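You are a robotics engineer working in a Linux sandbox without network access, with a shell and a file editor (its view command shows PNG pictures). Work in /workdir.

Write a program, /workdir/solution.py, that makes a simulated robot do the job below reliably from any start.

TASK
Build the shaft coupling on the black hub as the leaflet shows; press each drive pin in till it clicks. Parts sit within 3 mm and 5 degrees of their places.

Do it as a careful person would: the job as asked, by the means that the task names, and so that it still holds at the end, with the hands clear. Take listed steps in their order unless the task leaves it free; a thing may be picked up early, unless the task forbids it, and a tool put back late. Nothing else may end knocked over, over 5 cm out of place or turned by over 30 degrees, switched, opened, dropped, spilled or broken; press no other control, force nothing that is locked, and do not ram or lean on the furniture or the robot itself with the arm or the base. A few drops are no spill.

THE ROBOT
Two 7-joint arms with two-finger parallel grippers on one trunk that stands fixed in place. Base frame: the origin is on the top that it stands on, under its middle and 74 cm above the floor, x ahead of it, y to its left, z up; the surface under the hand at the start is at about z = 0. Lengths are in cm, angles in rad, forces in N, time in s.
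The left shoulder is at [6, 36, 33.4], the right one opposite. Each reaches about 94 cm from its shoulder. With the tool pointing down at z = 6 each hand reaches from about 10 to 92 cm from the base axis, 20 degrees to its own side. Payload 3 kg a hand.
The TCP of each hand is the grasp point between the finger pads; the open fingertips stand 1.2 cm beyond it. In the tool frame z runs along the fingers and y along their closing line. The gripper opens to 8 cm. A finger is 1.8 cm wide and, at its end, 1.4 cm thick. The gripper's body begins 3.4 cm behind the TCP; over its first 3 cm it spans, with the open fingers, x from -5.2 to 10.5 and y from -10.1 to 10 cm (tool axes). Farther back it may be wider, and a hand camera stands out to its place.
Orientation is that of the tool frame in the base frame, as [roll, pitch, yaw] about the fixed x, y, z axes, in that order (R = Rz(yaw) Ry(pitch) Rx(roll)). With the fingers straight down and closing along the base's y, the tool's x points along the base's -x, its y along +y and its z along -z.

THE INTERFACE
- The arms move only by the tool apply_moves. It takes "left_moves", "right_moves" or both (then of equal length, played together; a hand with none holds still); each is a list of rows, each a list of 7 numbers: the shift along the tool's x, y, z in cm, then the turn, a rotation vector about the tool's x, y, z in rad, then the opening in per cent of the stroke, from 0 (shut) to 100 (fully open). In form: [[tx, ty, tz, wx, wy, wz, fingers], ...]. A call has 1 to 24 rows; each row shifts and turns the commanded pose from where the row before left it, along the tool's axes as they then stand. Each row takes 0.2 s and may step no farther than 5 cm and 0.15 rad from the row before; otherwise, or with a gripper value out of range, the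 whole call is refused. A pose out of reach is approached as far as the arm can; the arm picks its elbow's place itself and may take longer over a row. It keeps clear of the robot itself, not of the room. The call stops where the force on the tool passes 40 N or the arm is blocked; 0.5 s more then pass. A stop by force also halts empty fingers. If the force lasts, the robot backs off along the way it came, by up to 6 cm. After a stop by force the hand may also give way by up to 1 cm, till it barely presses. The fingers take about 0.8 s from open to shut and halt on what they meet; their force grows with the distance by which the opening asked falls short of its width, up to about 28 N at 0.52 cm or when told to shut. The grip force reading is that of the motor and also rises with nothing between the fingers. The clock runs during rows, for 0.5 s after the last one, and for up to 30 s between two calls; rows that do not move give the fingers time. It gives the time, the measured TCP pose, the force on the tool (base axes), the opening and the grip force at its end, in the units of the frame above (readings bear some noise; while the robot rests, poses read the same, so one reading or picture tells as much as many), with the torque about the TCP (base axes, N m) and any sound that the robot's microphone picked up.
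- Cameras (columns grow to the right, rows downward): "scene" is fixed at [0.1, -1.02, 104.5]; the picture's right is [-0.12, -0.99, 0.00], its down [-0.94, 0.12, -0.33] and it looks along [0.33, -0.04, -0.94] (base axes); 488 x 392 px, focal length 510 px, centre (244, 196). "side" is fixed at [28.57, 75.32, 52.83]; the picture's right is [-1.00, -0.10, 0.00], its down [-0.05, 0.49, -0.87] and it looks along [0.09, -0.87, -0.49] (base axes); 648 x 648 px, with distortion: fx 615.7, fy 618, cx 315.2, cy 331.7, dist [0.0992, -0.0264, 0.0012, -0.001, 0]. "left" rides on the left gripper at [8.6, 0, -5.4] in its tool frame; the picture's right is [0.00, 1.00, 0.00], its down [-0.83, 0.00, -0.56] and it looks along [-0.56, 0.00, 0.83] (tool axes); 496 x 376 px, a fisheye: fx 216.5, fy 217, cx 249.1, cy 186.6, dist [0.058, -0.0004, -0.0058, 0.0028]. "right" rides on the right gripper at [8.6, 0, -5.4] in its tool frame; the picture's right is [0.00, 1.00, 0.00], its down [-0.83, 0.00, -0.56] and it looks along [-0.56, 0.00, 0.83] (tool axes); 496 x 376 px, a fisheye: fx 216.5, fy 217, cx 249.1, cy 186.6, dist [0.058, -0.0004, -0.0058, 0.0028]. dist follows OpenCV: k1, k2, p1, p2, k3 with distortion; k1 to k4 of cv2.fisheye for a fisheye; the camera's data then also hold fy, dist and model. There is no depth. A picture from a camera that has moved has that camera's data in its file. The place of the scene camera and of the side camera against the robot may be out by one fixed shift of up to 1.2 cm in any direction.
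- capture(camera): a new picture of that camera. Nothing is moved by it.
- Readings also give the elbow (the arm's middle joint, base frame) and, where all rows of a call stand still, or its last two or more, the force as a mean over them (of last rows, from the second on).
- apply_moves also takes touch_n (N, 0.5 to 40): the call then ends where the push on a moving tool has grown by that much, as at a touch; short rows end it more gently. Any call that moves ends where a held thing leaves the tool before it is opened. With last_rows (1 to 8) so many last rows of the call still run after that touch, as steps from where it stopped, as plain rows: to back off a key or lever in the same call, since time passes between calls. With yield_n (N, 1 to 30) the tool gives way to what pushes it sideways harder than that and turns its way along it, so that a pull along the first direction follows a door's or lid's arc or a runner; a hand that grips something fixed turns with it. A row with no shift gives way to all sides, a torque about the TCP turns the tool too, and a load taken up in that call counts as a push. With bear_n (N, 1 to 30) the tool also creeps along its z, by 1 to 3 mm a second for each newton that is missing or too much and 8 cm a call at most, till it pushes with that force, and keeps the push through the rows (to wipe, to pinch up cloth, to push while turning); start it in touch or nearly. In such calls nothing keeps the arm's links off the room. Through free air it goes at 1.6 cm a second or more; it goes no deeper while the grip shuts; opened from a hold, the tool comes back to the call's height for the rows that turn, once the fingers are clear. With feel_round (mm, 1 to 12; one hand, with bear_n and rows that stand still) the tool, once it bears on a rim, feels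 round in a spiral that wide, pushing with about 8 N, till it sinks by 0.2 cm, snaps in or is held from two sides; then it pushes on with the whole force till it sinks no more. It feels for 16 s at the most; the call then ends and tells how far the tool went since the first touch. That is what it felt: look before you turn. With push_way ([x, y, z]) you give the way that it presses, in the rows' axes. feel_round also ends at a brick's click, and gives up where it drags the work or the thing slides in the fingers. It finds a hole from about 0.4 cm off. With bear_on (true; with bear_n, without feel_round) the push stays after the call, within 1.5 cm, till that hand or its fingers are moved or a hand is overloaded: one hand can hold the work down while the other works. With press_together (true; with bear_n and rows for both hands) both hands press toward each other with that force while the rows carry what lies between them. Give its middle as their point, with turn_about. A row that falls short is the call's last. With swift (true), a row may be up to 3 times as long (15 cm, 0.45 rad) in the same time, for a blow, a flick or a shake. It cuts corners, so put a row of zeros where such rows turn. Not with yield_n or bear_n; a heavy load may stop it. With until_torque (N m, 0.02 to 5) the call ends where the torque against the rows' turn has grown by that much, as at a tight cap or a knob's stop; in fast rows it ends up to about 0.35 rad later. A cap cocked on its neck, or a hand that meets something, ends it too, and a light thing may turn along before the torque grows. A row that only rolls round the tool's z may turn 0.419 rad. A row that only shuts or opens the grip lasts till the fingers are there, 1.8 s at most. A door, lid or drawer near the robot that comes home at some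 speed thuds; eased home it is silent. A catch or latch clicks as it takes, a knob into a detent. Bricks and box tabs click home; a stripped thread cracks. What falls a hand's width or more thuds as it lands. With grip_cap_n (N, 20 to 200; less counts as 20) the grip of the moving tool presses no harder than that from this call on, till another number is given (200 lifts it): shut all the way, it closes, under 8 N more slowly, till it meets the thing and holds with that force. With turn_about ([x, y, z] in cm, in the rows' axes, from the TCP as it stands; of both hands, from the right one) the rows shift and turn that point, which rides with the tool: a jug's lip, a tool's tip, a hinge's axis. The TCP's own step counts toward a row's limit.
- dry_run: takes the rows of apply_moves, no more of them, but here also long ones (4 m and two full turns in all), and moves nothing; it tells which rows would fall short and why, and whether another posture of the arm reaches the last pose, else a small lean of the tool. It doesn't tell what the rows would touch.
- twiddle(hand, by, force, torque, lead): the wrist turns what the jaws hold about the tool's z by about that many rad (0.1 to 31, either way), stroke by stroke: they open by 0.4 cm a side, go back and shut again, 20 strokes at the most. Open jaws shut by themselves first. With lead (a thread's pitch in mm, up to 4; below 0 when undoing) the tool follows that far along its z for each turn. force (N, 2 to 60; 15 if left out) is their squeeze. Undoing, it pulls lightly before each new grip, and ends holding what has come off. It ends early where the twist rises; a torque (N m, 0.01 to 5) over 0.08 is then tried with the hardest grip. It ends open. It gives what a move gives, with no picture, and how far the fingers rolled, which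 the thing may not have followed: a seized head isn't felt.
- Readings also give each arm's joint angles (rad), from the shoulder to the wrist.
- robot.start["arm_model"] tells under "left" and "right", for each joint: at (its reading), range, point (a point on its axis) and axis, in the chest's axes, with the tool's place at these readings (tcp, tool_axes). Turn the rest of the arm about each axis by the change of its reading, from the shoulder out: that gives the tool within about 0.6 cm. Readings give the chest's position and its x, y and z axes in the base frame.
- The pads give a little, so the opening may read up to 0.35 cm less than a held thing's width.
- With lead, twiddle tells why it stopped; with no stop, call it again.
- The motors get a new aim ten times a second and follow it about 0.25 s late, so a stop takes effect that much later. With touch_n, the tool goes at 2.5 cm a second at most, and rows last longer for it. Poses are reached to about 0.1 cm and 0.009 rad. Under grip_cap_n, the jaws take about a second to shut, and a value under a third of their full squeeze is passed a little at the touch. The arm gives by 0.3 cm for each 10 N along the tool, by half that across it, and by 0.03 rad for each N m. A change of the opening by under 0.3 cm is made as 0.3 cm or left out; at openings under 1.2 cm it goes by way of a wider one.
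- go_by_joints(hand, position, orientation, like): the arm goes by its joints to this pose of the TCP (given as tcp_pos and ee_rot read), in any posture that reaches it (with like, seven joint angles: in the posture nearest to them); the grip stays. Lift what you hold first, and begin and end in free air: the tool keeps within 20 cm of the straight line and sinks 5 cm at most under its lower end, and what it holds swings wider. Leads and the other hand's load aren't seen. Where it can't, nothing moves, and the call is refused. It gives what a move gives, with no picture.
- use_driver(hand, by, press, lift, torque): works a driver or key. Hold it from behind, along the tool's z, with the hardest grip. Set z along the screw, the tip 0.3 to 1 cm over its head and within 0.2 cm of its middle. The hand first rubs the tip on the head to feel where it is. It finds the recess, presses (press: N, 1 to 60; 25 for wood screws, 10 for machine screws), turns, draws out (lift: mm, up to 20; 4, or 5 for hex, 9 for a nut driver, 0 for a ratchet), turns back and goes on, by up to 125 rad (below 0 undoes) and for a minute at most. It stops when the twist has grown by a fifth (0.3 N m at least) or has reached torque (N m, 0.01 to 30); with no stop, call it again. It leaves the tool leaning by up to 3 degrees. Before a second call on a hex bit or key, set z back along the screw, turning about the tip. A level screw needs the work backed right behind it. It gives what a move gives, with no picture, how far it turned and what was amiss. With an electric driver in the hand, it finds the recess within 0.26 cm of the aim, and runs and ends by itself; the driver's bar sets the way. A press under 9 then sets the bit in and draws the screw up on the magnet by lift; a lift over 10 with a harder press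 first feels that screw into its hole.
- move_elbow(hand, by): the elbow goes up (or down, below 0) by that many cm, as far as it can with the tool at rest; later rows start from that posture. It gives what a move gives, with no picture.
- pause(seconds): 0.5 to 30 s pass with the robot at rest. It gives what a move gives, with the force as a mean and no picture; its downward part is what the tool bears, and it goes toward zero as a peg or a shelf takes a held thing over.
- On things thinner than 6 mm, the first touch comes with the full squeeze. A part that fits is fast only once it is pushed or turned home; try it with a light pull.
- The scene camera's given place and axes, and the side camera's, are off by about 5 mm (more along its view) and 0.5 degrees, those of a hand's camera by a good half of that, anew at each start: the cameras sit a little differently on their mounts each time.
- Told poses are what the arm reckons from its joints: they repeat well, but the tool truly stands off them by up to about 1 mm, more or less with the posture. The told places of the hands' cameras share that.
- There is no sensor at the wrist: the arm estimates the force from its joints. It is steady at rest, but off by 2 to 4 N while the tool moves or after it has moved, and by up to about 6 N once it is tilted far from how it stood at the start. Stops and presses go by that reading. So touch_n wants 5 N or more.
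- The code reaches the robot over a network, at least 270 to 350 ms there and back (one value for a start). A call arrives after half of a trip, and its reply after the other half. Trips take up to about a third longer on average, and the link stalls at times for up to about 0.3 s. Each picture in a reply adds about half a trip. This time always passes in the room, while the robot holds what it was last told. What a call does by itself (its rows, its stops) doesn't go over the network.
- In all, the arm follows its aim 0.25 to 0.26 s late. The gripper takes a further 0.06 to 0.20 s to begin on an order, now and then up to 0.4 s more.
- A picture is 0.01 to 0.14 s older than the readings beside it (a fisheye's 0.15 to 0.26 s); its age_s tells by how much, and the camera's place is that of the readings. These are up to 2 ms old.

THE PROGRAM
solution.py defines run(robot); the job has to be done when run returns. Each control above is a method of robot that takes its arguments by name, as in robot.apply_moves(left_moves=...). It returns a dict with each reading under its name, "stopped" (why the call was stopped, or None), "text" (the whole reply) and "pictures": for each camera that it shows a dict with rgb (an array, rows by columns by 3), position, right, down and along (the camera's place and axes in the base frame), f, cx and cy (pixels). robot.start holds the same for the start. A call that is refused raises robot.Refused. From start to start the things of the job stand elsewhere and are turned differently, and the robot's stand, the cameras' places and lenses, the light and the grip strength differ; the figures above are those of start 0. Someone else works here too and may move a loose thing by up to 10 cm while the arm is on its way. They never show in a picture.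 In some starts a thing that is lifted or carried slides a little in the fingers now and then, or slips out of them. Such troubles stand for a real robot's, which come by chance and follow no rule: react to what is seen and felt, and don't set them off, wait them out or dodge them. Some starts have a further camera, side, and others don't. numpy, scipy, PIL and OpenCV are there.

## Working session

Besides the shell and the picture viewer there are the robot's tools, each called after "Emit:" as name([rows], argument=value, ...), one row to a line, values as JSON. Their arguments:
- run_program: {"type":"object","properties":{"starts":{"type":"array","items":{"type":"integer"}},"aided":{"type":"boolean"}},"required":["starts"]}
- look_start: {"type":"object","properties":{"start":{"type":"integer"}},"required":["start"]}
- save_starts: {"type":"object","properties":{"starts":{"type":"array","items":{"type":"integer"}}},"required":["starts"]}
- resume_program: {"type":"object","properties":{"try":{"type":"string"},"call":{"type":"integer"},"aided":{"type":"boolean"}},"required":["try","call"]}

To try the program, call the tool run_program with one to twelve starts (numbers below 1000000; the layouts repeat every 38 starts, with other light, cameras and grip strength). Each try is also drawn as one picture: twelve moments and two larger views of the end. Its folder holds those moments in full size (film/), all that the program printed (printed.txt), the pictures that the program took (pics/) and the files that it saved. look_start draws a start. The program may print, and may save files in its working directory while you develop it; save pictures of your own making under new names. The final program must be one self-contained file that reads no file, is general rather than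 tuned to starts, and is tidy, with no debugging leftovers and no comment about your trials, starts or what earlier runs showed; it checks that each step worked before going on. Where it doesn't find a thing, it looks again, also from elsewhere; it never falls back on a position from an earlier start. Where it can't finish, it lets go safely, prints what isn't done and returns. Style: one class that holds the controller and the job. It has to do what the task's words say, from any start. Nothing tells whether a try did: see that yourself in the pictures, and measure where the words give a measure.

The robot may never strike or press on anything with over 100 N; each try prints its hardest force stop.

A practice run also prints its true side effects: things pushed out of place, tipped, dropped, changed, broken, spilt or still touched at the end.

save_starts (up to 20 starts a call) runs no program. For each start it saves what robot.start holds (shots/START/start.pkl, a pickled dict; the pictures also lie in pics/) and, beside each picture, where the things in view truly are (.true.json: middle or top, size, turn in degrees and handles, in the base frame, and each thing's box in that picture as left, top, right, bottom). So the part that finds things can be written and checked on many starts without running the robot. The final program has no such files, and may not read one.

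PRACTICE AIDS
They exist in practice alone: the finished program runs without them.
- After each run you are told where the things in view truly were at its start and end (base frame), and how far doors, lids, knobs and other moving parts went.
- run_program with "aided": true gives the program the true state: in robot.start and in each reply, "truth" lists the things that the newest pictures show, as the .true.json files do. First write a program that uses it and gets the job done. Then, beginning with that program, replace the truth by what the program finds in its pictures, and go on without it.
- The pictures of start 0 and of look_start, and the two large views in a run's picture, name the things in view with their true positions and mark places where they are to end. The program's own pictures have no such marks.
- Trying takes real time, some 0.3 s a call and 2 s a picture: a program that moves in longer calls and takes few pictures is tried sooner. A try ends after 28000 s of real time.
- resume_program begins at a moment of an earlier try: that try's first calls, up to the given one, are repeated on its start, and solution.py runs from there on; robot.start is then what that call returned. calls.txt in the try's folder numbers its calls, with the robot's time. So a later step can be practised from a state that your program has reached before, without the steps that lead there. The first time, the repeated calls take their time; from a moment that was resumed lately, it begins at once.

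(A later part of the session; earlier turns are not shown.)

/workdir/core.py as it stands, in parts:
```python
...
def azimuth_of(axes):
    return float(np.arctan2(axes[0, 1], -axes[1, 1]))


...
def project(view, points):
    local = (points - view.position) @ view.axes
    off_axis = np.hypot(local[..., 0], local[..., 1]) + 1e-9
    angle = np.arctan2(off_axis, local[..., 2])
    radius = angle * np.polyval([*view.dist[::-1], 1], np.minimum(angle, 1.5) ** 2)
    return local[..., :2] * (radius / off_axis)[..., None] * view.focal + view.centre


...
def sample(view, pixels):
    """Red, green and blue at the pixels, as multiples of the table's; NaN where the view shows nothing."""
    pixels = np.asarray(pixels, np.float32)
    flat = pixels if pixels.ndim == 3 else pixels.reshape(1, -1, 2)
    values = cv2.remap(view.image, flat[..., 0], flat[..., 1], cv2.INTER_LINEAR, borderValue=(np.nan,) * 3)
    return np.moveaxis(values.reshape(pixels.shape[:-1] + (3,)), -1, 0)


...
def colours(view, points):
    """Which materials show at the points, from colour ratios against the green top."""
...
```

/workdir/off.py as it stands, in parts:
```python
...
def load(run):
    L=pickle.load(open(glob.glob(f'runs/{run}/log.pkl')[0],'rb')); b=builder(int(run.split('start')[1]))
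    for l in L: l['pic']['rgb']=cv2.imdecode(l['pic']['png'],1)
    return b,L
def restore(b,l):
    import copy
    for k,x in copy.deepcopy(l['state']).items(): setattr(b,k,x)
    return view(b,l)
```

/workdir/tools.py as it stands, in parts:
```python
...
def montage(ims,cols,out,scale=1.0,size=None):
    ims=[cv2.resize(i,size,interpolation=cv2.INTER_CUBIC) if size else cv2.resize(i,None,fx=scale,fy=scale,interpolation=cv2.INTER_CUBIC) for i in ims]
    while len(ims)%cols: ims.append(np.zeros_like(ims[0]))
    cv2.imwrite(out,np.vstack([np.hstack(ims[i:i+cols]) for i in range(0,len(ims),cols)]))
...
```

```bash
cd /workdir; cat src/e_plan.py src/f_handle.py src/g_job.py
```

```text
    # ------------------------------------------------------------------ planning

    @staticmethod
    def grasp_pose(part, grasp):
        """Where the tool holds a lying part. A grasp's turn and offset count from the part's own axes."""
        return at(part.xy) + turn_z(part.yaw) @ grasp.offset, downward(part.yaw + grasp.turn, grasp.tilt)

    def grasp_costs(self, hand, part, grasps, blocks=None):
        """The costs of grasps that share one opening."""
        positions, axes = map(np.array, zip(*(self.grasp_pose(part, grasp) for grasp in grasps)))
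        return self.costs(hand, positions, axes, finger_balls(grasps[0].opening), blocks or self.obstacles(part))

    def best_grasp(self, hand, part, any_way=False, blocks=None):
        """The best grasp by a hand, or None. Unless any way will do, it suits the part's way to its place."""
        shape = PARTS[part.kind]
        slides = (0.0, -0.55, 0.55) if any_way else (0.0,)
        if part.kind != "pin":
            families = [(shape.width, list(product(AZIMUTHS, slides)))]
        elif not any_way:
            families = [(shape.width, [(0.0, 0.4)])]
        else:
            families = [(shape.width, [(turn, x * np.cos(turn)) for turn in (0, np.pi) for x in (-2.3, -1.6, -0.6, 0.5)]),
                        (2 * PIN_THIN, [(0.0, 2.0), (np.pi, -2.0)]),
                        (shape.height, list(product((-np.pi / 2, np.pi / 2), slides)))]
        best = None
        for tilt, (width, holds), play in product(TILTS if any_way else TILTS[:1], families, (1.5, 0.7)):
            least = max(4 * tilt, -9 * tilt) + 1.5 * (play < 1)
            lowest = gaps(placed(np.r_[BODY, finger_balls(width)], np.zeros(3), downward(0.0, tilt)), [TOP])
            height = max(0.17 - lowest, 0 if part.kind == "pin" else shape.grip)
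            grasps = [Record(hand=hand, turn=turn, tilt=tilt, width=width, opening=width + play,
                             offset=at(slide * heading(turn), height), cost=least + 0.5 * abs(slide))
                      for turn, slide in holds if slide * tilt < 0.15]
            if grasps and least < (best.cost if best else np.inf):
                for grasp, cost in zip(grasps, self.grasp_costs(hand, part, grasps, blocks)):
                    grasp.cost += cost
                    if grasp.cost < (best.cost if best else np.inf):
                        best = grasp
        return best

    def best_seat(self, hand, kind, index, azimuths=AZIMUTHS, hub=None):
        """The cost and the azimuth of the best way for a hand to put a part in its place on the hub."""
        shape, hub = PARTS[kind], hub or self.hub
        before = STEPS[:STEPS.index((kind, index))]
        stacks = [[k for k, i in before if i == site != index] for site in range(CENTRE + 1)]
        azimuths = hub.yaw + azimuths
        positions = np.tile(at(self.site(index, hub), shape.seat + shape.grip), (len(azimuths), 1))
        blocks = self.fixtures() + self.stack_blocks(stacks, hub) + self.part_blocks(hub)[1:] * (index != CENTRE)
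        costs = self.costs(hand, positions, downward(azimuths), finger_balls(shape.width + 0.6), blocks)
        if index != CENTRE:
            costs += 0.3 * np.cos(azimuths - hub.yaw - index * SIXTH) + 0.3
        return costs.min(), azimuths[costs.argmin()]

    def direct_grasp(self, part, seat_costs):
        """The best grasp from which the part can go straight to its place, or None."""
        options = []
        for hand in OTHER:
            seat_cost = seat_costs[OTHER[hand] if part.kind == "pin" else hand]
            grasp = self.best_grasp(hand, part) if np.isfinite(seat_cost) else None
            if grasp:
                options.append((grasp.cost + seat_cost + 0.7 * self.arms[hand].parked, hand, grasp))
        return min(options)[2] if options else None

    def any_grasp(self, part, blocks=None):
        grasps = filter(None, (self.best_grasp(hand, part, True, blocks) for hand in OTHER))
        return min(grasps, key=lambda grasp: grasp.cost, default=None)

    @staticmethod
    def span(part):
        """How far a lying part reaches from its middle."""
        return PIN.height / 2 if part.kind == "pin" else PARTS[part.kind].radius

    def free_spots(self, part, keep_out=()):
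        """Places where a part could lie with room around it, the best first."""
        spots = np.array(list(product(np.arange(16, 60, 2.0), np.arange(-40, 41, 2.0))))
        balls = np.c_[spots, np.full(len(spots), 0.5), np.full(len(spots), self.span(part))][:, None]
        wide = [block(self.hub.xy, 5, 11), *keep_out, self.leaflet + np.array([-5] + [0] * 8)]
        room = gaps(balls, self.obstacles(part) + wide)
        merit = np.minimum(room, 4.5) - 0.08 * np.hypot(spots[:, 0] - 38, spots[:, 1])
        return [spots[k] for k in np.argsort(-merit) if room[k] > 1.5]

    def hub_place(self):
        """The nearest place for the hub at which the hands have room to work on all of it."""
        def workable(xy, spare):
            hub = changed(self.hub, xy=xy)
            return (all(apart(arm.shoulder, xy) > 29 + spare for arm in self.arms.values())
                    and all(any(self.best_seat(hand, kind, index, hub=hub)[0] < 5.5 - spare for hand in OTHER)
                            for kind, index in STEPS if kind in ("collar", "cover")))

        if workable(self.hub.xy, 0):
            return self.hub.xy
        for distance, way in product(np.arange(3, 18, 1.5), (0, -0.5, 0.5, -1.0, 1.0, -1.5, 1.5)):
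            path = np.linspace(self.hub.xy, self.hub.xy + distance * heading(way)[:2], 6)
            if gaps(np.c_[path[2:], np.tile([1, PARTS["hub"].radius], (4, 1))], self.fixtures()) > 1 and workable(path[-1], 1):
                return path[-1]
        return self.hub.xy

    # ------------------------------------------------------------------ handling

    def lower(self, hand, position, slow_for, axes=None, force=10.0, step=0.18):
        """Along the fingers to a position under force guard, slowly at the end; tells whether it got there untouched."""
        axes = self.arms[hand].aim[1] if axes is None else axes
        return (self.move(hand, position - slow_for * axes[:, 2], axes, step=0.5, touch_n=10.0)
                and self.move(hand, position, step=step, touch_n=force))

    def close_on(self, hand, kind, width):
        """Grips a part, a rubber buffer only so hard that it stays round."""
        if kind == "buffer":
            self.set_fingers(hand, width + 0.15, rest=1)
        self.set_fingers(hand, width - 0.5 if kind == "buffer" else 0, rest=1)
        if self.reading["stopped"]:
            self.move(hand, rest=4)
        if not self.holds(hand, width):
            self.release(hand, width + 1.0)
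            raise RuntimeError(f"the {hand} hand has not got hold of the {kind}")

    def release(self, hand, opening):
        self.arms[hand].load = None
        self.set_fingers(hand, opening, rest=2)

    def grip(self, part, grasp):
        """From above a part down around it and shut."""
        hand = grasp.hand
        position, axes = self.grasp_pose(part, grasp)
        self.arms[hand].opening = grasp.opening
        if not self.lower(hand, position, 0.5, axes=axes, step=0.25) and self.pose(hand)[0][2] > position[2] + 0.3:
            raise RuntimeError(f"the fingers met something beside the {part.kind}")
        self.close_on(hand, part.kind, grasp.width)

    def pick(self, part, grasp):
        """Checks from two places that a part lies still, grips it and lifts it. False if it lay otherwise."""
        hand, yaw, tilt = grasp.hand, part.yaw, max(grasp.tilt, 0)
        first = self.look_at([hand], at(part.xy, 0.8), 13 + 2 * PARTS[part.kind].radius + 6 * tilt, tilt, yaw + grasp.turn)
        self.note(first)
        if (not any(part is known for known in self.parts) or abs(wrap(part.yaw - yaw)) > 1
                or np.isinf(self.grasp_costs(hand, part, [grasp])[0])):
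            return False
        position, axes = self.grasp_pose(part, grasp)
        self.travel(hand, position - 5.5 * axes[:, 2], axes)
        if grasp.tilt > -0.3:
            second = self.look(hand)
            again = self.measure([second], part)
            if again.fit < 0.3 or apart(again.xy, part.xy) > 0.4:
                self.note(second)
                return False
            vars(part).update(vars(self.measure([first, second], part)))
        self.grip(part, grasp)
        position, axes = self.pose(hand)
        base, turned = at(part.xy), turn_z(part.yaw)
        base -= axes[:, 1] * (axes[:, 1] @ (base - position))
        if part.kind == "pin":
            base, turned = base + turned @ [PIN.height / 2, 0, PIN.radius], turned @ turn_y(-np.pi / 2)
        self.arms[hand].load = Record(kind=part.kind, base=axes.T @ (base - position), axes=axes.T @ turned, grasp=grasp)
        self.parts = [known for known in self.parts if known is not part]
        self.withdraw(hand)
        return True

    def put_down(self, hand, wanted=lambda part: True, keep_out=()):
        """Lays what a hand holds on a free spot, if possible one that is as wanted."""
        load = self.arms[hand].load
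        grasp = changed(load.grasp, opening=load.grasp.width + 1.0)
        for attempt in range(3):
            part = Record(kind=load.kind, range=99.0)
            choice = None
            for xy in self.free_spots(part, keep_out)[:60:3]:
                turns = AZIMUTHS[::2]
                laid = [changed(part, xy=xy, yaw=yaw) for yaw in turns]
                positions, axes = map(np.array, zip(*(self.grasp_pose(p, grasp) for p in laid)))
                costs = self.costs(hand, positions, axes, finger_balls(grasp.opening), self.obstacles())
                options = [laid[k] for k in np.argsort(costs) if np.isfinite(costs[k])]
                good = next((p for p in options if wanted(p)), None)
                choice = good or choice or next(iter(options), None)
                if good:
                    break
            if choice is None:
                break
            self.note(self.look_at([hand], at(choice.xy), 18, 0.6 * grasp.tilt, choice.yaw + grasp.turn))
            if np.isfinite(self.grasp_costs(hand, choice, [grasp])[0]) and gaps(
                    np.r_[choice.xy, 0.5, self.span(choice)][None], self.obstacles()) > 1.0:
                position, axes = self.grasp_pose(choice, grasp)
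                self.travel(hand, position - 6 * axes[:, 2], axes)
                self.lower(hand, position - 0.05 * UP, 1.2, force=7.0)
                self.release(hand, grasp.opening)
                self.withdraw(hand)
                self.parts.append(choice)
                return
        raise RuntimeError(f"there is no free spot for the {load.kind}")

    def hand_over(self, giver):
        """The other hand takes the pin by its thick end, so that it points along the fingers."""
        taker = OTHER[giver]
        side = np.sign(self.arms[giver].shoulder[1])
        position, axes = at((42, -15 * side), 18), downward(side * (np.pi / 2 + 0.1), -0.35)
        load = self.arms[giver].load
        taking = axes @ np.array([[0, 0, 1], [0, -1, 0], [1, 0, 0]])
        thick_end = position + axes @ (load.base - [PIN.height, 0, 0])
        grip = thick_end + (PIN.height - PIN.grip) * taking[:, 2]
        self.travel(giver, position, axes)
        self.travel(taker, grip - 7 * taking[:, 2], taking, alone=False)
        try:
            self.arms[taker].opening = PIN.width + 1.5
            if not self.move(taker, grip, step=0.45, touch_n=10.0):
                raise RuntimeError("the taking hand bumped against the pin")
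            self.close_on(taker, "pin", PIN.width)
            self.release(giver, PIN.width + 1.5)
            slanted = Record(hand=taker, turn=0.0, tilt=1.0, width=PIN.width, offset=np.array([-1.4, 0, 2.8]))
            self.arms[taker].load = Record(kind="pin", base=PIN.grip * UP, axes=downward(0.0), grasp=slanted)
        finally:
            leaving = giver if self.arms[taker].load else taker
            self.move(leaving, self.arms[leaving].aim[0] - 9 * self.arms[leaving].aim[1][:, 2], step=2.5)
        return taker

    def thread(self, hand, kind, home):
        """Brings a held part down into its place, feeling for the way in where it meets a rim."""
        def short():
            return self.pose(hand)[0][2] - home[2]

        entry = {"spacer": SPIGOT_TOP, "pin": FACE}.get(kind, PIN_TOP) - PARTS[kind].seat
        if self.lower(hand, home + (entry - 0.8) * UP, 1.3, force=6.0, step=0.1) and kind != "pin":
            self.move(hand, home - 0.1 * UP, step=0.2, touch_n=8.0)
        self.robot.note("SHORT", kind, self.clicked, np.round(self.pose(hand)[0] - home, 2))
        if short() > (0.85 if kind == "pin" else 0.25):
            self.move(hand, rest=4, bear_n=12.0, feel_round=4.0)
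        if short() > entry - 0.5:
            raise RuntimeError(f"the {kind} does not find its way in")
        if kind == "pin" and not self.clicked:
            self.move(hand, at(self.arms[hand].aim[0], home[2] - 0.9), step=0.13, touch_n=28.0)

    def press(self, hand, kind, xy):
        """Presses a part on the hub down with the fingertips; tells how far it then stands proud."""
        shape = PARTS[kind]
        top = at(xy, shape.seat + (BOSS_TOP if kind == "cover" else shape.height) + TIP)
        self.withdraw(hand, max(FREE_HEIGHT, top[2] + 2.5))
        self.set_fingers(hand, 0 if kind == "pin" else 2 * shape.bore + 0.45)
        self.lower(hand, top - 1.2 * UP, 2.0, force=32.0 if kind == "pin" else 14.0, step=0.15)
        proud = self.pose(hand)[0][2] - top[2]
        self.robot.note("PRESS", kind, self.clicked, round(proud, 2))
        self.withdraw(hand, max(FREE_HEIGHT, top[2] + proud + 1.5))
        return proud

    def seat(self, hand, index):
        """Puts what a hand holds in its place on the hub, and makes sure of it by its click or by touch.

        A part that will not go home is taken off again."""
        load = self.arms[hand].load
        kind, shape = load.kind, PARTS[load.kind]
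        turns = np.arange(6) * SIXTH + load.grasp.turn if kind == "cover" else AZIMUTHS
        cost, azimuth = self.best_seat(hand, kind, index, turns)
        if np.isinf(cost):
            raise RuntimeError(f"the {hand} hand cannot reach the {kind}'s place")
        turn = azimuth - self.hub.yaw
        view = self.look_at_hub(hand, azimuth, *((17, 0.0, 0.0) if kind == "cover" else ()))
        if kind == "cover":
            shift, twist, fit = self.measure_load(view)
            self.robot.note("INHAND", kind, np.round(load.base, 2), np.round(load.axes @ shift, 2), round(twist, 3), round(fit, 2))
            load.base, turn = load.base + load.axes @ shift, turn - twist
        axes = downward(self.hub.yaw + turn)
        home = at(self.site(index), shape.seat) - axes @ load.base
        self.travel(hand, home + (PIN_TOP + 1.5 - shape.seat) * UP, axes)
        self.clicked = False
        self.thread(hand, kind, home)
        self.release(hand, shape.width + 0.6)
        xy = self.site(index) + axes[:2, 1] * (axes[:2, 1] @ (self.pose(hand)[0][:2] - self.site(index)))
        proud = 0.0 if kind == "pin" and self.clicked else self.press(hand, kind, xy)
        self.robot.note("SHOWS", kind, index, self.clicked, round(proud, 2), self.robot.fitted(kind, self.site(index)))
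        if abs(proud) < (0.4 if kind != "pin" or self.clicked else 0.15):
            self.stacks[index].append(kind)
            self.withdraw(hand)
            return
        if proud > -0.4:
            self.set_fingers(hand, shape.width + 1.2)
            self.lower(hand, at(xy, home[2] + proud - 0.1), 0.5)
            self.close_on(hand, kind, shape.width)
            self.arms[hand].load = load
            self.withdraw(hand, home[2] + PIN_TOP + 1.5 - shape.seat)
        raise RuntimeError(f"the {kind} does not go home")

    # ------------------------------------------------------------------ the job

    def loose(self, kind):
        """The loose parts of a kind, those near the hub first; searches the table if none is known."""
        def known():
            return sorted((part for part in self.parts if part.kind == kind), key=lambda part: apart(part.xy, self.hub.xy))

        for spots, height in ((SURVEY, 40), (SEARCH, 32)):
            if not known():
                self.sweep(spots, height, known)
        if not known():
            raise RuntimeError(f"no {kind} is to be seen")
        return known()

    def set_aside(self, parts, wanted=lambda part: True, keep_out=()):
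        """One try at laying the first of the parts that a hand can get at on a free spot."""
        for part in parts:
            grasp = self.any_grasp(part)
            if grasp:
                if self.pick(part, grasp):
                    self.put_down(grasp.hand, wanted, keep_out)
                return
        raise RuntimeError(f"no hand can get at the {parts[0].kind}")

    def place_hub(self):
        """One try at bringing the hub where the hands reach all of it; tells whether it is there."""
        goal = self.hub_place()
        if apart(goal, self.hub.xy) < 1:
            return True
        way = [block(xy, FACE, PARTS["hub"].radius + 1.5) for xy in np.linspace(self.hub.xy, goal, 5)]
        in_the_way = [part for part in self.parts if gaps(np.r_[part.xy, 1, self.span(part)][None], way) < 0]
        if in_the_way:
            self.set_aside(in_the_way, keep_out=[block(goal, FACE, 11)] + way)
            return False
        grasp = self.any_grasp(self.hub, self.obstacles(self.hub) + self.part_blocks(self.hub)[:1])
        if not grasp:
            return True
        hand = grasp.hand
        self.look_at_hub(hand, self.hub.yaw + grasp.turn, tilt=grasp.tilt)
        position, axes = self.grasp_pose(self.hub, grasp)
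        self.travel(hand, position - 5.5 * axes[:, 2], axes)
        self.grip(self.hub, grasp)
        position, by = self.arms[hand].aim[0], at(goal - self.hub.xy)
        try:
            for waypoint in (position + 0.6 * UP, position + 0.6 * UP + by, position + by):
                self.move(hand, waypoint, step=0.4)
        finally:
            self.hub.xy = self.hub.xy + (self.pose(hand)[0] - position)[:2]
            self.release(hand, grasp.opening)
        self.withdraw(hand)
        for hand in OTHER:
            self.calibrate(hand)
        return False

    def fit(self, kind, index):
        """One try at fitting a part; tells whether it is fitted. A part that lies badly is only laid better."""
        seat_costs = {hand: self.best_seat(hand, kind, index)[0] for hand in OTHER}
        parts = self.loose(kind)
        for part in parts:
            grasp = self.direct_grasp(part, seat_costs)
            if grasp:
                if self.pick(part, grasp):
                    self.seat(self.hand_over(grasp.hand) if kind == "pin" else grasp.hand, index)
                return kind in self.stacks[index]
        self.set_aside(parts, lambda laid: self.direct_grasp(laid, seat_costs))
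        return False

    def clear_hands(self):
        """Brings both hands into free air, empty."""
        for hand, arm in self.arms.items():
            if not arm.load and self.reading[hand + "_grip_force"] > 3 and self.reading[hand + "_width"] > 0.3:
                self.release(hand, self.reading[hand + "_width"] + 1.2)
            self.withdraw(hand)
        for hand, arm in self.arms.items():
            if arm.load:
                self.put_down(hand)

    def persist(self, step, *arguments):
        """Tries a step till it tells that it is done."""
        for arm in self.arms.values():
            arm.bad_poses = []
        for _ in range(12):
            try:
                self.clear_hands()
                if step(*arguments):
                    return
            except RuntimeError as trouble:
                print(trouble)
                self.robot.note("TROUBLE", trouble)
        raise RuntimeError("gave up after twelve tries")

    def build(self):
        if not self.hub:
            self.survey()
        self.persist(self.place_hub)
        for kind, index in STEPS:
            if kind not in self.stacks[index]:
                self.persist(self.fit, kind, index)
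        for hand in OTHER:
            self.park(hand)
```

```bash
cd /workdir; cat proxy.py exp.py off.py ed.py sh.sh tr.sh; ls runs shots | head -80
```

```text
import pickle, time, traceback
class Proxy:
    def __init__(s,robot):
        s._r=robot; s.start=robot.start; s.Refused=robot.Refused; s.out=open('out.txt','w',buffering=1); s.n=0; s.truth=robot.start.get('truth'); s.b=None; s.wall={}; s.t0=time.time()
    def watch(s,b):
        import copy
        s.b=b; s.L=[]; old=b.view_of; oldm=b.measure
        def view_of(hand,pic):
            p=dict(pic); p['png']=cv2.imencode('.png',p.pop('rgb'))[1]
            s.L.append(dict(n=s.n,who=s.who,hand=hand,pic=p,pose=b.pose(hand),opening=b.reading[hand+'_width'],truth=s.truth,state=copy.deepcopy({k:getattr(b,k) for k in('arms','parts','hub','stacks','rack','leaflet')})))
            return old(hand,pic)
        def measure(views,part):
            import sys
            r=oldm(views,part); f=sys._getframe(1); f=f.f_back if f.f_code.co_name[0]=='<' else f
            if f.f_code.co_name not in('spot_parts','find_hub'): s.note('     m',part.kind,len(views),r.xy.round(2),round(r.yaw,3),'rise',round(r.rise,2),'fit',round(r.fit,2),s.off(r))
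            return r
        b.view_of=view_of; b.measure=measure
    def off(s,r):
        if not s.truth: return ''
        t=min(s.truth,key=lambda t:apart(t['centre'],r.xy))
        return ('err',(r.xy-t['centre'][:2]).round(2).tolist()) if apart(t['centre'],r.xy)<1.5 else ''
    def fitted(s,kind,xy):
        T=[t for t in s.truth or [] if {'cover':'driven'}.get(kind,kind) in t['name'] and apart(t['centre'],xy)<3]
        return [(np.round(np.array(t['centre'])-at(xy),2).tolist(),t['tilt']) for t in T]
    def save(s): s.note('WALL',s.wall,time.time()-s.t0,time.process_time(),time.ctime(s.t0)); pickle.dump(s.L,open('log.pkl','wb'))
    def note(s,*a): print(*a,file=s.out)
    def __getattr__(s,name):
        def f(**k):
            import sys
            fr=sys._getframe(1); who=[]
            while fr and fr.f_code.co_name not in('run','build'):
                if fr.f_code.co_name[0]!='<': who.append(fr.f_code.co_name)
                fr=fr.f_back
            who=s.who='/'.join(who[::-1])
            h=k.get('hand') or k.get('camera') or ('left' if 'left_moves' in k else 'right')
            t0=time.time()
            try: r=getattr(s._r,name)(**k)
            except s.Refused as e:
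                s.note('   REFUSED',who,h,np.round(k.get('position',0),1),np.round(k.get('like',0),2),str(e)[:150]); raise
            s.wall[name]=s.wall.get(name,0)+time.time()-t0; s.n+=1; s.truth=r.get('truth',s.truth)
            if name=='pause': s.note(s.n,who,'PAUSE',r['left_width'],r['left_grip_force'],r['right_width'],r['right_grip_force']); return r
            if name=='capture': s.note(s.n,who,h,'PIC'); return r
            ex=[l[:170] for l in r['text'].split('\n') if not l.startswith(('left_','right_','chest','time','left joints','right joints','stops so','head pan'))]
            if name=='dry_run': s.note(s.n,who,h,ex); return r
            s.note(s.n,r['time_s'],who,h[0],r[h+'_tcp_pos'],'F',r[h+'_contact_force'],'w',r[h+'_width'],r[h+'_grip_force'],*([np.round(r[h+'_joint angles'],1)] if name=='go_by_joints' else []),*ex,s.inhand(r,h))
            return r
        return f
    def inhand(s,r,h):
        if not s.truth or not s.b or not s.b.arms[h].load: return ''
        p=np.array(r[h+'_tcp_pos']); R=Rotation.from_euler('xyz',r[h+'_ee_rot']).as_matrix()
        t=min(s.truth,key=lambda t:np.linalg.norm(t['centre']-p))
        return f"<{t['name'][-6:]} {np.round(R.T@(t['centre']-p),2)} {t['tilt']}>" if np.linalg.norm(t['centre']-p)<4 else ''

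def run(robot):
    robot=Proxy(robot); b=CouplingBuilder(robot); robot.watch(b)
    try: b.build()
    except Exception: robot.note(traceback.format_exc()); print(traceback.format_exc()[-400:])
    robot.save()
from core import *; from tools import *
import time,glob,collections
np.set_printoptions(precision=3,suppress=True,linewidth=170)
class R: pass
def builder(n):
    r=R(); r.start=pickle.load(open(f'shots/{n%38}/start.pkl','rb')); return CouplingBuilder(r)
def view(b,l):
    b.reading=dict(b.reading); h=l['hand']; b.reading[h+'_tcp_pos']=l['pose'][0]; b.reading[h+'_ee_rot']=Rotation.from_matrix(l['pose'][1]).as_euler('xyz'); b.reading[h+'_width']=l['opening']
    return b.view_of(h,l['pic'])
def draw(v,outs,rgb,k=3):
    im=cv2.resize(rgb[...,::-1],None,fx=k,fy=k,interpolation=cv2.INTER_CUBIC)
    for o in outs:
        for u in project(v,o[1]): cv2.circle(im,tuple(((u+.5)*k-.5).round().astype(int).tolist()),1,(255,0,255),-1)
    return im
def mosaic(b,V,z=0,cell=1/6):
    x,y=np.meshgrid(np.arange(80,-5,-cell),np.arange(62,-62,-cell),indexing='ij'); P=np.dstack([x,y,0*x+z]); best=np.full(x.shape,1e9); im=np.zeros(P.shape)
    for v in V:
        c=np.moveaxis(sample(v,project(v,P)),0,-1); d=np.linalg.norm(P-v.position,axis=-1); d[~np.isfinite(c[...,0])]=1e9
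        m=d<best; best[m]=d[m]; im[m]=c[m]
    im=np.clip(im*[80,98,83],0,255).astype(np.uint8)[...,::-1].copy()
    for k in b.obstacles():
        g=gaps(np.c_[P.reshape(-1,3)+[0,0,.1],np.zeros(x.size)][:,None],[k]).reshape(x.shape)
        cs,_=cv2.findContours((g<0).astype(np.uint8),cv2.RETR_LIST,cv2.CHAIN_APPROX_NONE); cv2.drawContours(im,cs,-1,(255,0,255),1)
    return im
def load(run):
    L=pickle.load(open(glob.glob(f'runs/{run}/log.pkl')[0],'rb')); b=builder(int(run.split('start')[1]))
    for l in L: l['pic']['rgb']=cv2.imdecode(l['pic']['png'],1)
    return b,L
def restore(b,l):
    import copy
    for k,x in copy.deepcopy(l['state']).items(): setattr(b,k,x)
    return view(b,l)
def sub(f,a,b,cnt=1):
    p='/workdir/src/'+f; s=open(p).read(); assert a in s,(f,a[:60]); open(p,'w').write(s.replace(a,b) if cnt==0 else s.replace(a,b,cnt))
def fn(f,name,new):
    import re
    p='/workdir/src/'+f; s=open(p).read(); m=re.search(r'^( *)(@staticmethod\n *)?def '+name+r'\(',s,re.M); assert m,name
    ind=m.group(1); e=re.compile(r'\n+(?= {0,%d}[^ \n])'%len(ind)).search(s,s.index(':\n',m.end()))
    j=e.start() if e else len(s.rstrip('\n'))
    open(p,'w').write(s[:m.start()]+new.strip('\n')+s[j:] if new.strip() else s[:m.start()].rstrip('\n')+s[j:])
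#!/bin/bash
# sh.sh run from to : compact log lines between call numbers
awk -v a=$2 -v b=$3 '{ if ($1 ~ /^[0-9]+$/) n=$1; if (n>=a && n<=b) print }' runs/$1/out.txt | sed -e 's/stopped in row \([0-9]*\) ([a-z ]*): the force on the tool changed.*/TOUCH@\1/' -e 's#persist/##; s#fit/##; s#/move##; s#look_at_hub/look_at#hub#; s#travel/follow#go#; s#set_fingers#f#; s#, #,#g; s/it found no way there; nothing moved//' | cut -c1-${4:-190}
#!/bin/bash
# tr.sh run pattern occurrence before after : log lines around a match
n=$(grep -n "$2" runs/$1/out.txt | sed -n ${3:-1}p | cut -d: -f1)
sed -n $((n-${4:-10})),$((n+${5:-0}))p runs/$1/out.txt | sed -e 's/stopped in row \([0-9]*\) ([a-z ]*): the force on the tool changed[^<]*/TOUCH@\1 /' -e 's#persist/##; s#fit/##; s#/move##; s#look_at_hub/look_at#hub#; s#travel/follow#go#; s#set_fingers#f#; s#, #,#g; s/hardest press[^:]*: [0-9]* N//; s/the [a-z]* tool went since the first touch//; s/stopped in row . ([a-z]* hand): it sank[^<]*/SANK /' | grep -v PIC | cut -c1-${6:-170}
runs:
003_start0
004_start0
005_start0
006_start0
007_start1
007_start2
007_start3
007_start4
007_start5
007_start6
007_start7
007_start8
008_start0
009_start0
010_start10
010_start2
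010_start3
010_start9
011_start0
012_start0
013_start0
013_start3
013_start9
014_start10
014_start17
014_start6
014_start7
015_start6
016_start6
017_start0
017_start3
017_start4
017_start6
017_start7
017_start9
018_start1
018_start10
018_start11
018_start13
018_start14
018_start18
018_start19
018_start2
018_start26
018_start27
018_start5
018_start8

shots:
0
1
10
11
12
13
14
15
16
17
18
19
2
20
21
22
23
24
25
26
27
28
29
3
30
31
32
33
34
35
```

View /workdir/start0/pics/000_scene.png

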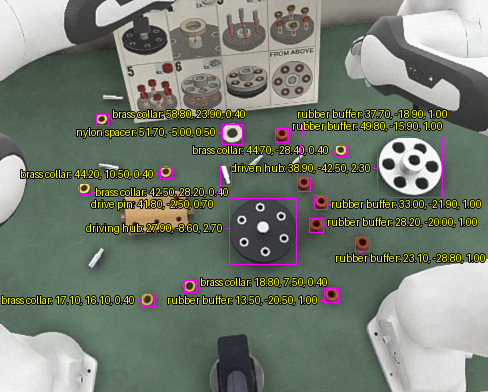

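```bash
cd /workdir; ls runs/018_start5 runs/018_start5/pics | head -20; python3 -c "
import pickle,numpy as np
L=pickle.load(open('layouts.pkl','rb'))
for n in range(38):
    r,T=L[n]
    print(n,np.round(r,0),' '.join(f\"{t['name'].split()[-1][:4]}({t['centre'][0]:.0f},{t['centre'][1]:.0f})\" for t in T if 'buffer' not in t['name'] and 'collar' not in t['name']))
print(L[0][1])
"; cat tools.py | head -40
```

```text
runs/018_start5:
calls.txt
film
film.png
log.pkl
out.txt
pics
printed.txt
solution.py

runs/018_start5/pics:
000_left.json
000_left.png
000_right.json
000_right.png
000_scene.json
000_scene.png
000_side.json
000_side.png
006_right.json
0 [35 13] hub(28,-9) spac(52,-5) hub(39,-42) pin(42,-2)
1 [30 33] hub(18,14) spac(44,13) hub(40,-9) pin(44,36)
2 [35 13] hub(32,-9) spac(45,-4) hub(42,-36) pin(42,2)
3 [35 23] hub(15,2) spac(45,-5) hub(29,-37) pin(36,38)
4 [35 23] hub(29,5) spac(43,-4) hub(40,-17) pin(44,39)
5 [30 33] hub(27,12) spac(21,36) hub(40,-20) pin(45,24)
6 [35 23] hub(33,2) spac(46,8) hub(46,-20) pin(11,13)
7 [35 23] hub(32,-1) spac(51,-7) hub(47,-22) pin(42,-10)
8 [35 33] hub(21,12) spac(35,18) hub(41,-8) pin(28,24)
9 [35 23] hub(17,19) spac(51,-8) hub(43,-20) pin(38,3)
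10 [35 23] hub(33,0) spac(17,4) hub(47,-17) pin(41,29)
11 [30 23] hub(17,1) spac(11,13) hub(46,-31) pin(42,8)
12 [35 33] hub(33,11) spac(52,15) hub(47,-17) pin(50,40)
13 [30 28] hub(16,9) spac(41,10) hub(34,-9) pin(42,33)
14 [35 18] hub(16,-0) spac(40,1) hub(45,-18) pin(30,-10)
15 [35 23] hub(19,3) spac(37,-34) hub(49,-20) pin(22,16)
16 [35 18] hub(32,-3) spac(51,10) hub(41,-30) pin(27,18)
17 [35 23] hub(32,2) spac(50,-4) hub(44,-18) pin(28,16)
18 [35 23] hub(24,2) spac(37,-16) hub(45,-28) pin(24,30)
19 [30 18] hub(14,3) spac(44,30) hub(39,-24) pin(38,30)
20 [35 13] hub(31,-8) spac(51,6) hub(41,-41) pin(47,-12)
21 [35 23] hub(32,2) spac(44,2) hub(37,-14) pin(50,12)
22 [35 33] hub(22,7) spac(33,20) hub(42,-0) pin(25,46)
23 [30 28] hub(29,11) spac(44,8) hub(32,-14) pin(20,40)
24 [35 33] hub(32,11) spac(46,22) hub(48,7) pin(26,42)
25 [35 13] hub(25,-11) spac(50,-3) hub(30,-41) pin(52,-10)
26 [35 13] hub(36,-10) spac(38,-23) hub(44,-36) pin(36,31)
27 [30 28] hub(26,7) spac(40,-4) hub(41,-20) pin(23,24)
28 [30 23] hub(19,5) spac(33,10) hub(35,-23) pin(34,29)
29 [35 23] hub(32,3) spac(50,13) hub(46,-20) pin(38,41)
30 [35 23] hub(35,1) spac(46,19) hub(42,-31) pin(45,28)
31 [30 18] hub(28,-3) spac(15,-8) hub(43,-38) pin(27,8)
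32 [35 23] hub(33,0) spac(50,-30) hub(48,-12) pin(52,22)
33 [35 23] hub(33,-0) spac(18,17) hub(44,-22) pin(52,30)
34 [35 33] hub(25,10) spac(51,29) hub(46,-13) pin(24,41)
35 [30 18] hub(23,0) spac(46,-0) hub(38,-20) pin(17,14)
36 [35 33] hub(30,9) spac(50,21) hub(44,-18) pin(42,14)
37 [35 23] hub(25,2) spac(37,-12) hub(38,-29) pin(40,4)
[{'name': 'driving hub', 'centre': [27.9, -8.6, 2.7], 'size': [13.6, 13.6, 5.4], 'yaw': 179.0, 'tilt': 0, 'foot_top_z': [0.0, 5.4], 'box': [330, 319, 418, 377]}, {'name': 'brass collar', 'centre': [58.8, 23.9, 0.4], 'size': [2.4, 2.4, 0.8], 'yaw': -175.0, 'tilt': 0, 'foot_top_z': [0.0, 0.8], 'box': [87, 485, 111, 506]}, {'name': 'rubber buffer', 'centre': [33.0, -21.9, 1.0], 'size': [2.6, 2.6, 2.0], 'yaw': 19.0, 'tilt': 0, 'foot_top_z': [0.0, 2.0], 'box': [337, 307, 353, 323]}, {'name': 'brass collar', 'centre': [18.8, 7.5, 0.4], 'size': [2.4, 2.4, 0.8], 'yaw': -16.0, 'tilt': 0, 'foot_top_z': [0.0, 0.8], 'box': [429, 417, 448, 433]}, {'name': 'rubber buffer', 'centre': [49.8, -15.9, 1.0], 'size': [2.6, 2.6, 2.0], 'yaw': -127.0, 'tilt': 0, 'foot_top_z': [0.0, 2.0], 'box': [237, 319, 253, 335]}, {'name': 'brass collar', 'centre': [44.7, -28.4, 0.4], 'size': [2.4, 2.4, 0.8], 'yaw': 44.0, 'tilt': 0, 'foot_top_z': [0.0, 0.8], 'box': [279, 294, 292, 304]}, {'name': 'rubber buffer', 'centre': [28.2, -20.0, 1.0], 'size': [2.6, 2.6, 2.0], 'yaw': -169.0, 'tilt': 0, 'foot_top_z': [0.0, 2.0], 'box': [365, 313, 379, 320]}, {'name': 'brass collar', 'centre': [44.2, 10.5, 0.4], 'size': [2.4, 2.4, 0.8], 'yaw': -134.0, 'tilt': 0, 'foot_top_z': [0.0, 0.8], 'box': [239, 420, 257, 436]}, {'name': 'rubber buffer', 'centre': [13.5, -20.5, 1.0], 'size': [2.6, 2.6, 2.0], 'yaw': -105.0, 'tilt': 0, 'foot_top_z': [0.0, 2.0], 'box': [450, 315, 466, 332]}, {'name': 'brass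 collar', 'centre': [42.5, 28.2, 0.4], 'size': [2.4, 2.4, 0.8], 'yaw': 177.0, 'tilt': 0, 'foot_top_z': [0.0, 0.8], 'box': [219, 521, 242, 544]}, {'name': 'rubber buffer', 'centre': [23.1, -28.8, 1.0], 'size': [2.6, 2.6, 2.0], 'yaw': 177.0, 'tilt': 0, 'foot_top_z': [0.0, 2.0], 'box': [393, 293, 408, 307]}, {'name': 'brass collar', 'centre': [17.1, 16.1, 0.4], 'size': [2.4, 2.4, 0.8], 'yaw': 65.0, 'tilt': 0, 'foot_top_z': [0.0, 0.8], 'box': [449, 462, 469, 480]}, {'name': 'rubber buffer', 'centre': [37.7, -18.9, 1.0], 'size': [2.6, 2.6, 2.0], 'yaw': 92.0, 'tilt': 0, 'foot_top_z': [0.0, 2.0], 'box': [310, 314, 324, 330]}, {'name': 'nylon spacer', 'centre': [51.7, -5.0, 0.5], 'size': [4.6, 4.6, 0.9], 'yaw': 2.0, 'tilt': 0, 'foot_top_z': [0.0, 0.9], 'box': [204, 353, 235, 373]}, {'name': 'driven hub', 'centre': [38.9, -42.5, 2.3], 'size': [13.6, 13.6, 4.6], 'yaw': -101.0, 'tilt': 0, 'foot_top_z': [0.0, 4.6], 'box': [289, 247, 355, 285]}, {'name': 'drive pin', 'centre': [41.8, -2.5, 0.7], 'size': [1.4, 1.4, 4.5], 'yaw': -170.0, 'tilt': 90, 'foot_top_z': [0.0, 1.4], 'box': [265, 368, 295, 379]}]
import cv2, numpy as np, pickle
def montage(ims,cols,out,scale=1.0,size=None):
    ims=[cv2.resize(i,size,interpolation=cv2.INTER_CUBIC) if size else cv2.resize(i,None,fx=scale,fy=scale,interpolation=cv2.INTER_CUBIC) for i in ims]
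    while len(ims)%cols: ims.append(np.zeros_like(ims[0]))
    cv2.imwrite(out,np.vstack([np.hstack(ims[i:i+cols]) for i in range(0,len(ims),cols)]))
def bgr(p): return np.ascontiguousarray(p['rgb'][...,::-1])
```

```bash
cd /workdir; cat > t.py <<'E'
from off import *
ims=[]
for run in ['018_start1','018_start2','018_start8','018_start13','018_start19','018_start26']:
    b,L=load(run)
    V=[restore(b,l) for l in L[:8]]
    cell=1/3
    x,y=np.meshgrid(np.arange(100,-25,-cell),np.arange(90,-90,-cell),indexing='ij'); P=np.dstack([x,y,0*x]); best=np.full(x.shape,1e9); im=np.zeros(P.shape); tab=np.zeros(x.shape,bool)
    for v in V:
        c=np.moveaxis(sample(v,project(v,P)),0,-1); d=np.linalg.norm(P-v.position,axis=-1); d[~np.isfinite(c[...,0])]=1e9
        m=d<best; best[m]=d[m]; im[m]=c[m]; tab|=colours(v,P).table
    im=np.clip(im*[80,98,83],0,255).astype(np.uint8)[...,::-1].copy()
    cs,_=cv2.findContours(cv2.morphologyEx(tab.astype(np.uint8),cv2.MORPH_OPEN,np.ones((5,5))),cv2.RETR_LIST,cv2.CHAIN_APPROX_NONE); cv2.drawContours(im,cs,-1,(255,0,255),1)
    ims.append(im); print(run,[ (v.hand[0],v.position.round().tolist(),round(azimuth_of(v.tool[1]),1)) for v in V])
montage(ims,3,'v/a.png')
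E
python3 t.py
```

```text
018_start1 [('r', [45.0, -14.0, 40.0], -2.9), ('r', [30.0, -42.0, 40.0], 2.9), ('r', [20.0, -14.0, 40.0], -2.1), ('l', [20.0, 14.0, 40.0], 2.1), ('l', [45.0, 14.0, 40.0], 2.9), ('l', [30.0, 42.0, 40.0], -2.9), ('l', [18.0, 15.0, 28.0], 2.1), ('l', [19.0, 15.0, 21.0], -3.0)]
018_start2 [('r', [45.0, -14.0, 40.0], -2.9), ('r', [58.0, -40.0, 40.0], 2.4), ('r', [30.0, -42.0, 40.0], 2.9), ('r', [20.0, -14.0, 40.0], -2.1), ('l', [20.0, 14.0, 40.0], 2.1), ('l', [45.0, 14.0, 40.0], 2.9), ('l', [58.0, 40.0, 40.0], -2.4), ('l', [30.0, 42.0, 40.0], -2.9)]
018_start8 [('r', [45.0, -14.0, 40.0], -2.9), ('r', [58.0, -40.0, 40.0], 2.4), ('r', [30.0, -42.0, 40.0], 2.9), ('r', [20.0, -14.0, 40.0], -2.1), ('l', [20.0, 14.0, 40.0], 2.1), ('l', [45.0, 14.0, 40.0], 2.9), ('l', [58.0, 40.0, 40.0], -2.4), ('l', [30.0, 42.0, 40.0], -2.9)]
018_start13 [('r', [45.0, -14.0, 40.0], -2.9), ('r', [30.0, -42.0, 40.0], 2.9), ('r', [20.0, -14.0, 40.0], -2.1), ('l', [20.0, 14.0, 40.0], 2.1), ('l', [45.0, 14.0, 40.0], 2.9), ('l', [30.0, 42.0, 40.0], -2.9), ('l', [16.0, 8.0, 28.0], 2.1), ('l', [13.0, 8.0, 19.0], -3.0)]
018_start19 [('r', [45.0, -14.0, 40.0], -2.9), ('r', [30.0, -42.0, 40.0], 2.9), ('r', [20.0, -14.0, 40.0], -2.1), ('l', [20.0, 14.0, 40.0], 2.1), ('l', [45.0, 14.0, 40.0], 2.9), ('l', [30.0, 42.0, 40.0], -2.9), ('l', [14.0, 3.0, 28.0], 2.1), ('l', [11.0, 1.0, 19.0], -2.8)]
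018_start26 [('r', [45.0, -14.0, 40.0], -2.9), ('r', [58.0, -40.0, 40.0], 2.4), ('r', [30.0, -42.0, 40.0], 2.9), ('r', [20.0, -14.0, 40.0], -2.1), ('l', [20.0, 14.0, 40.0], 2.1), ('l', [45.0, 14.0, 40.0], 2.9), ('l', [58.0, 40.0, 40.0], -2.4), ('l', [30.0, 42.0, 40.0], -2.9)]
```

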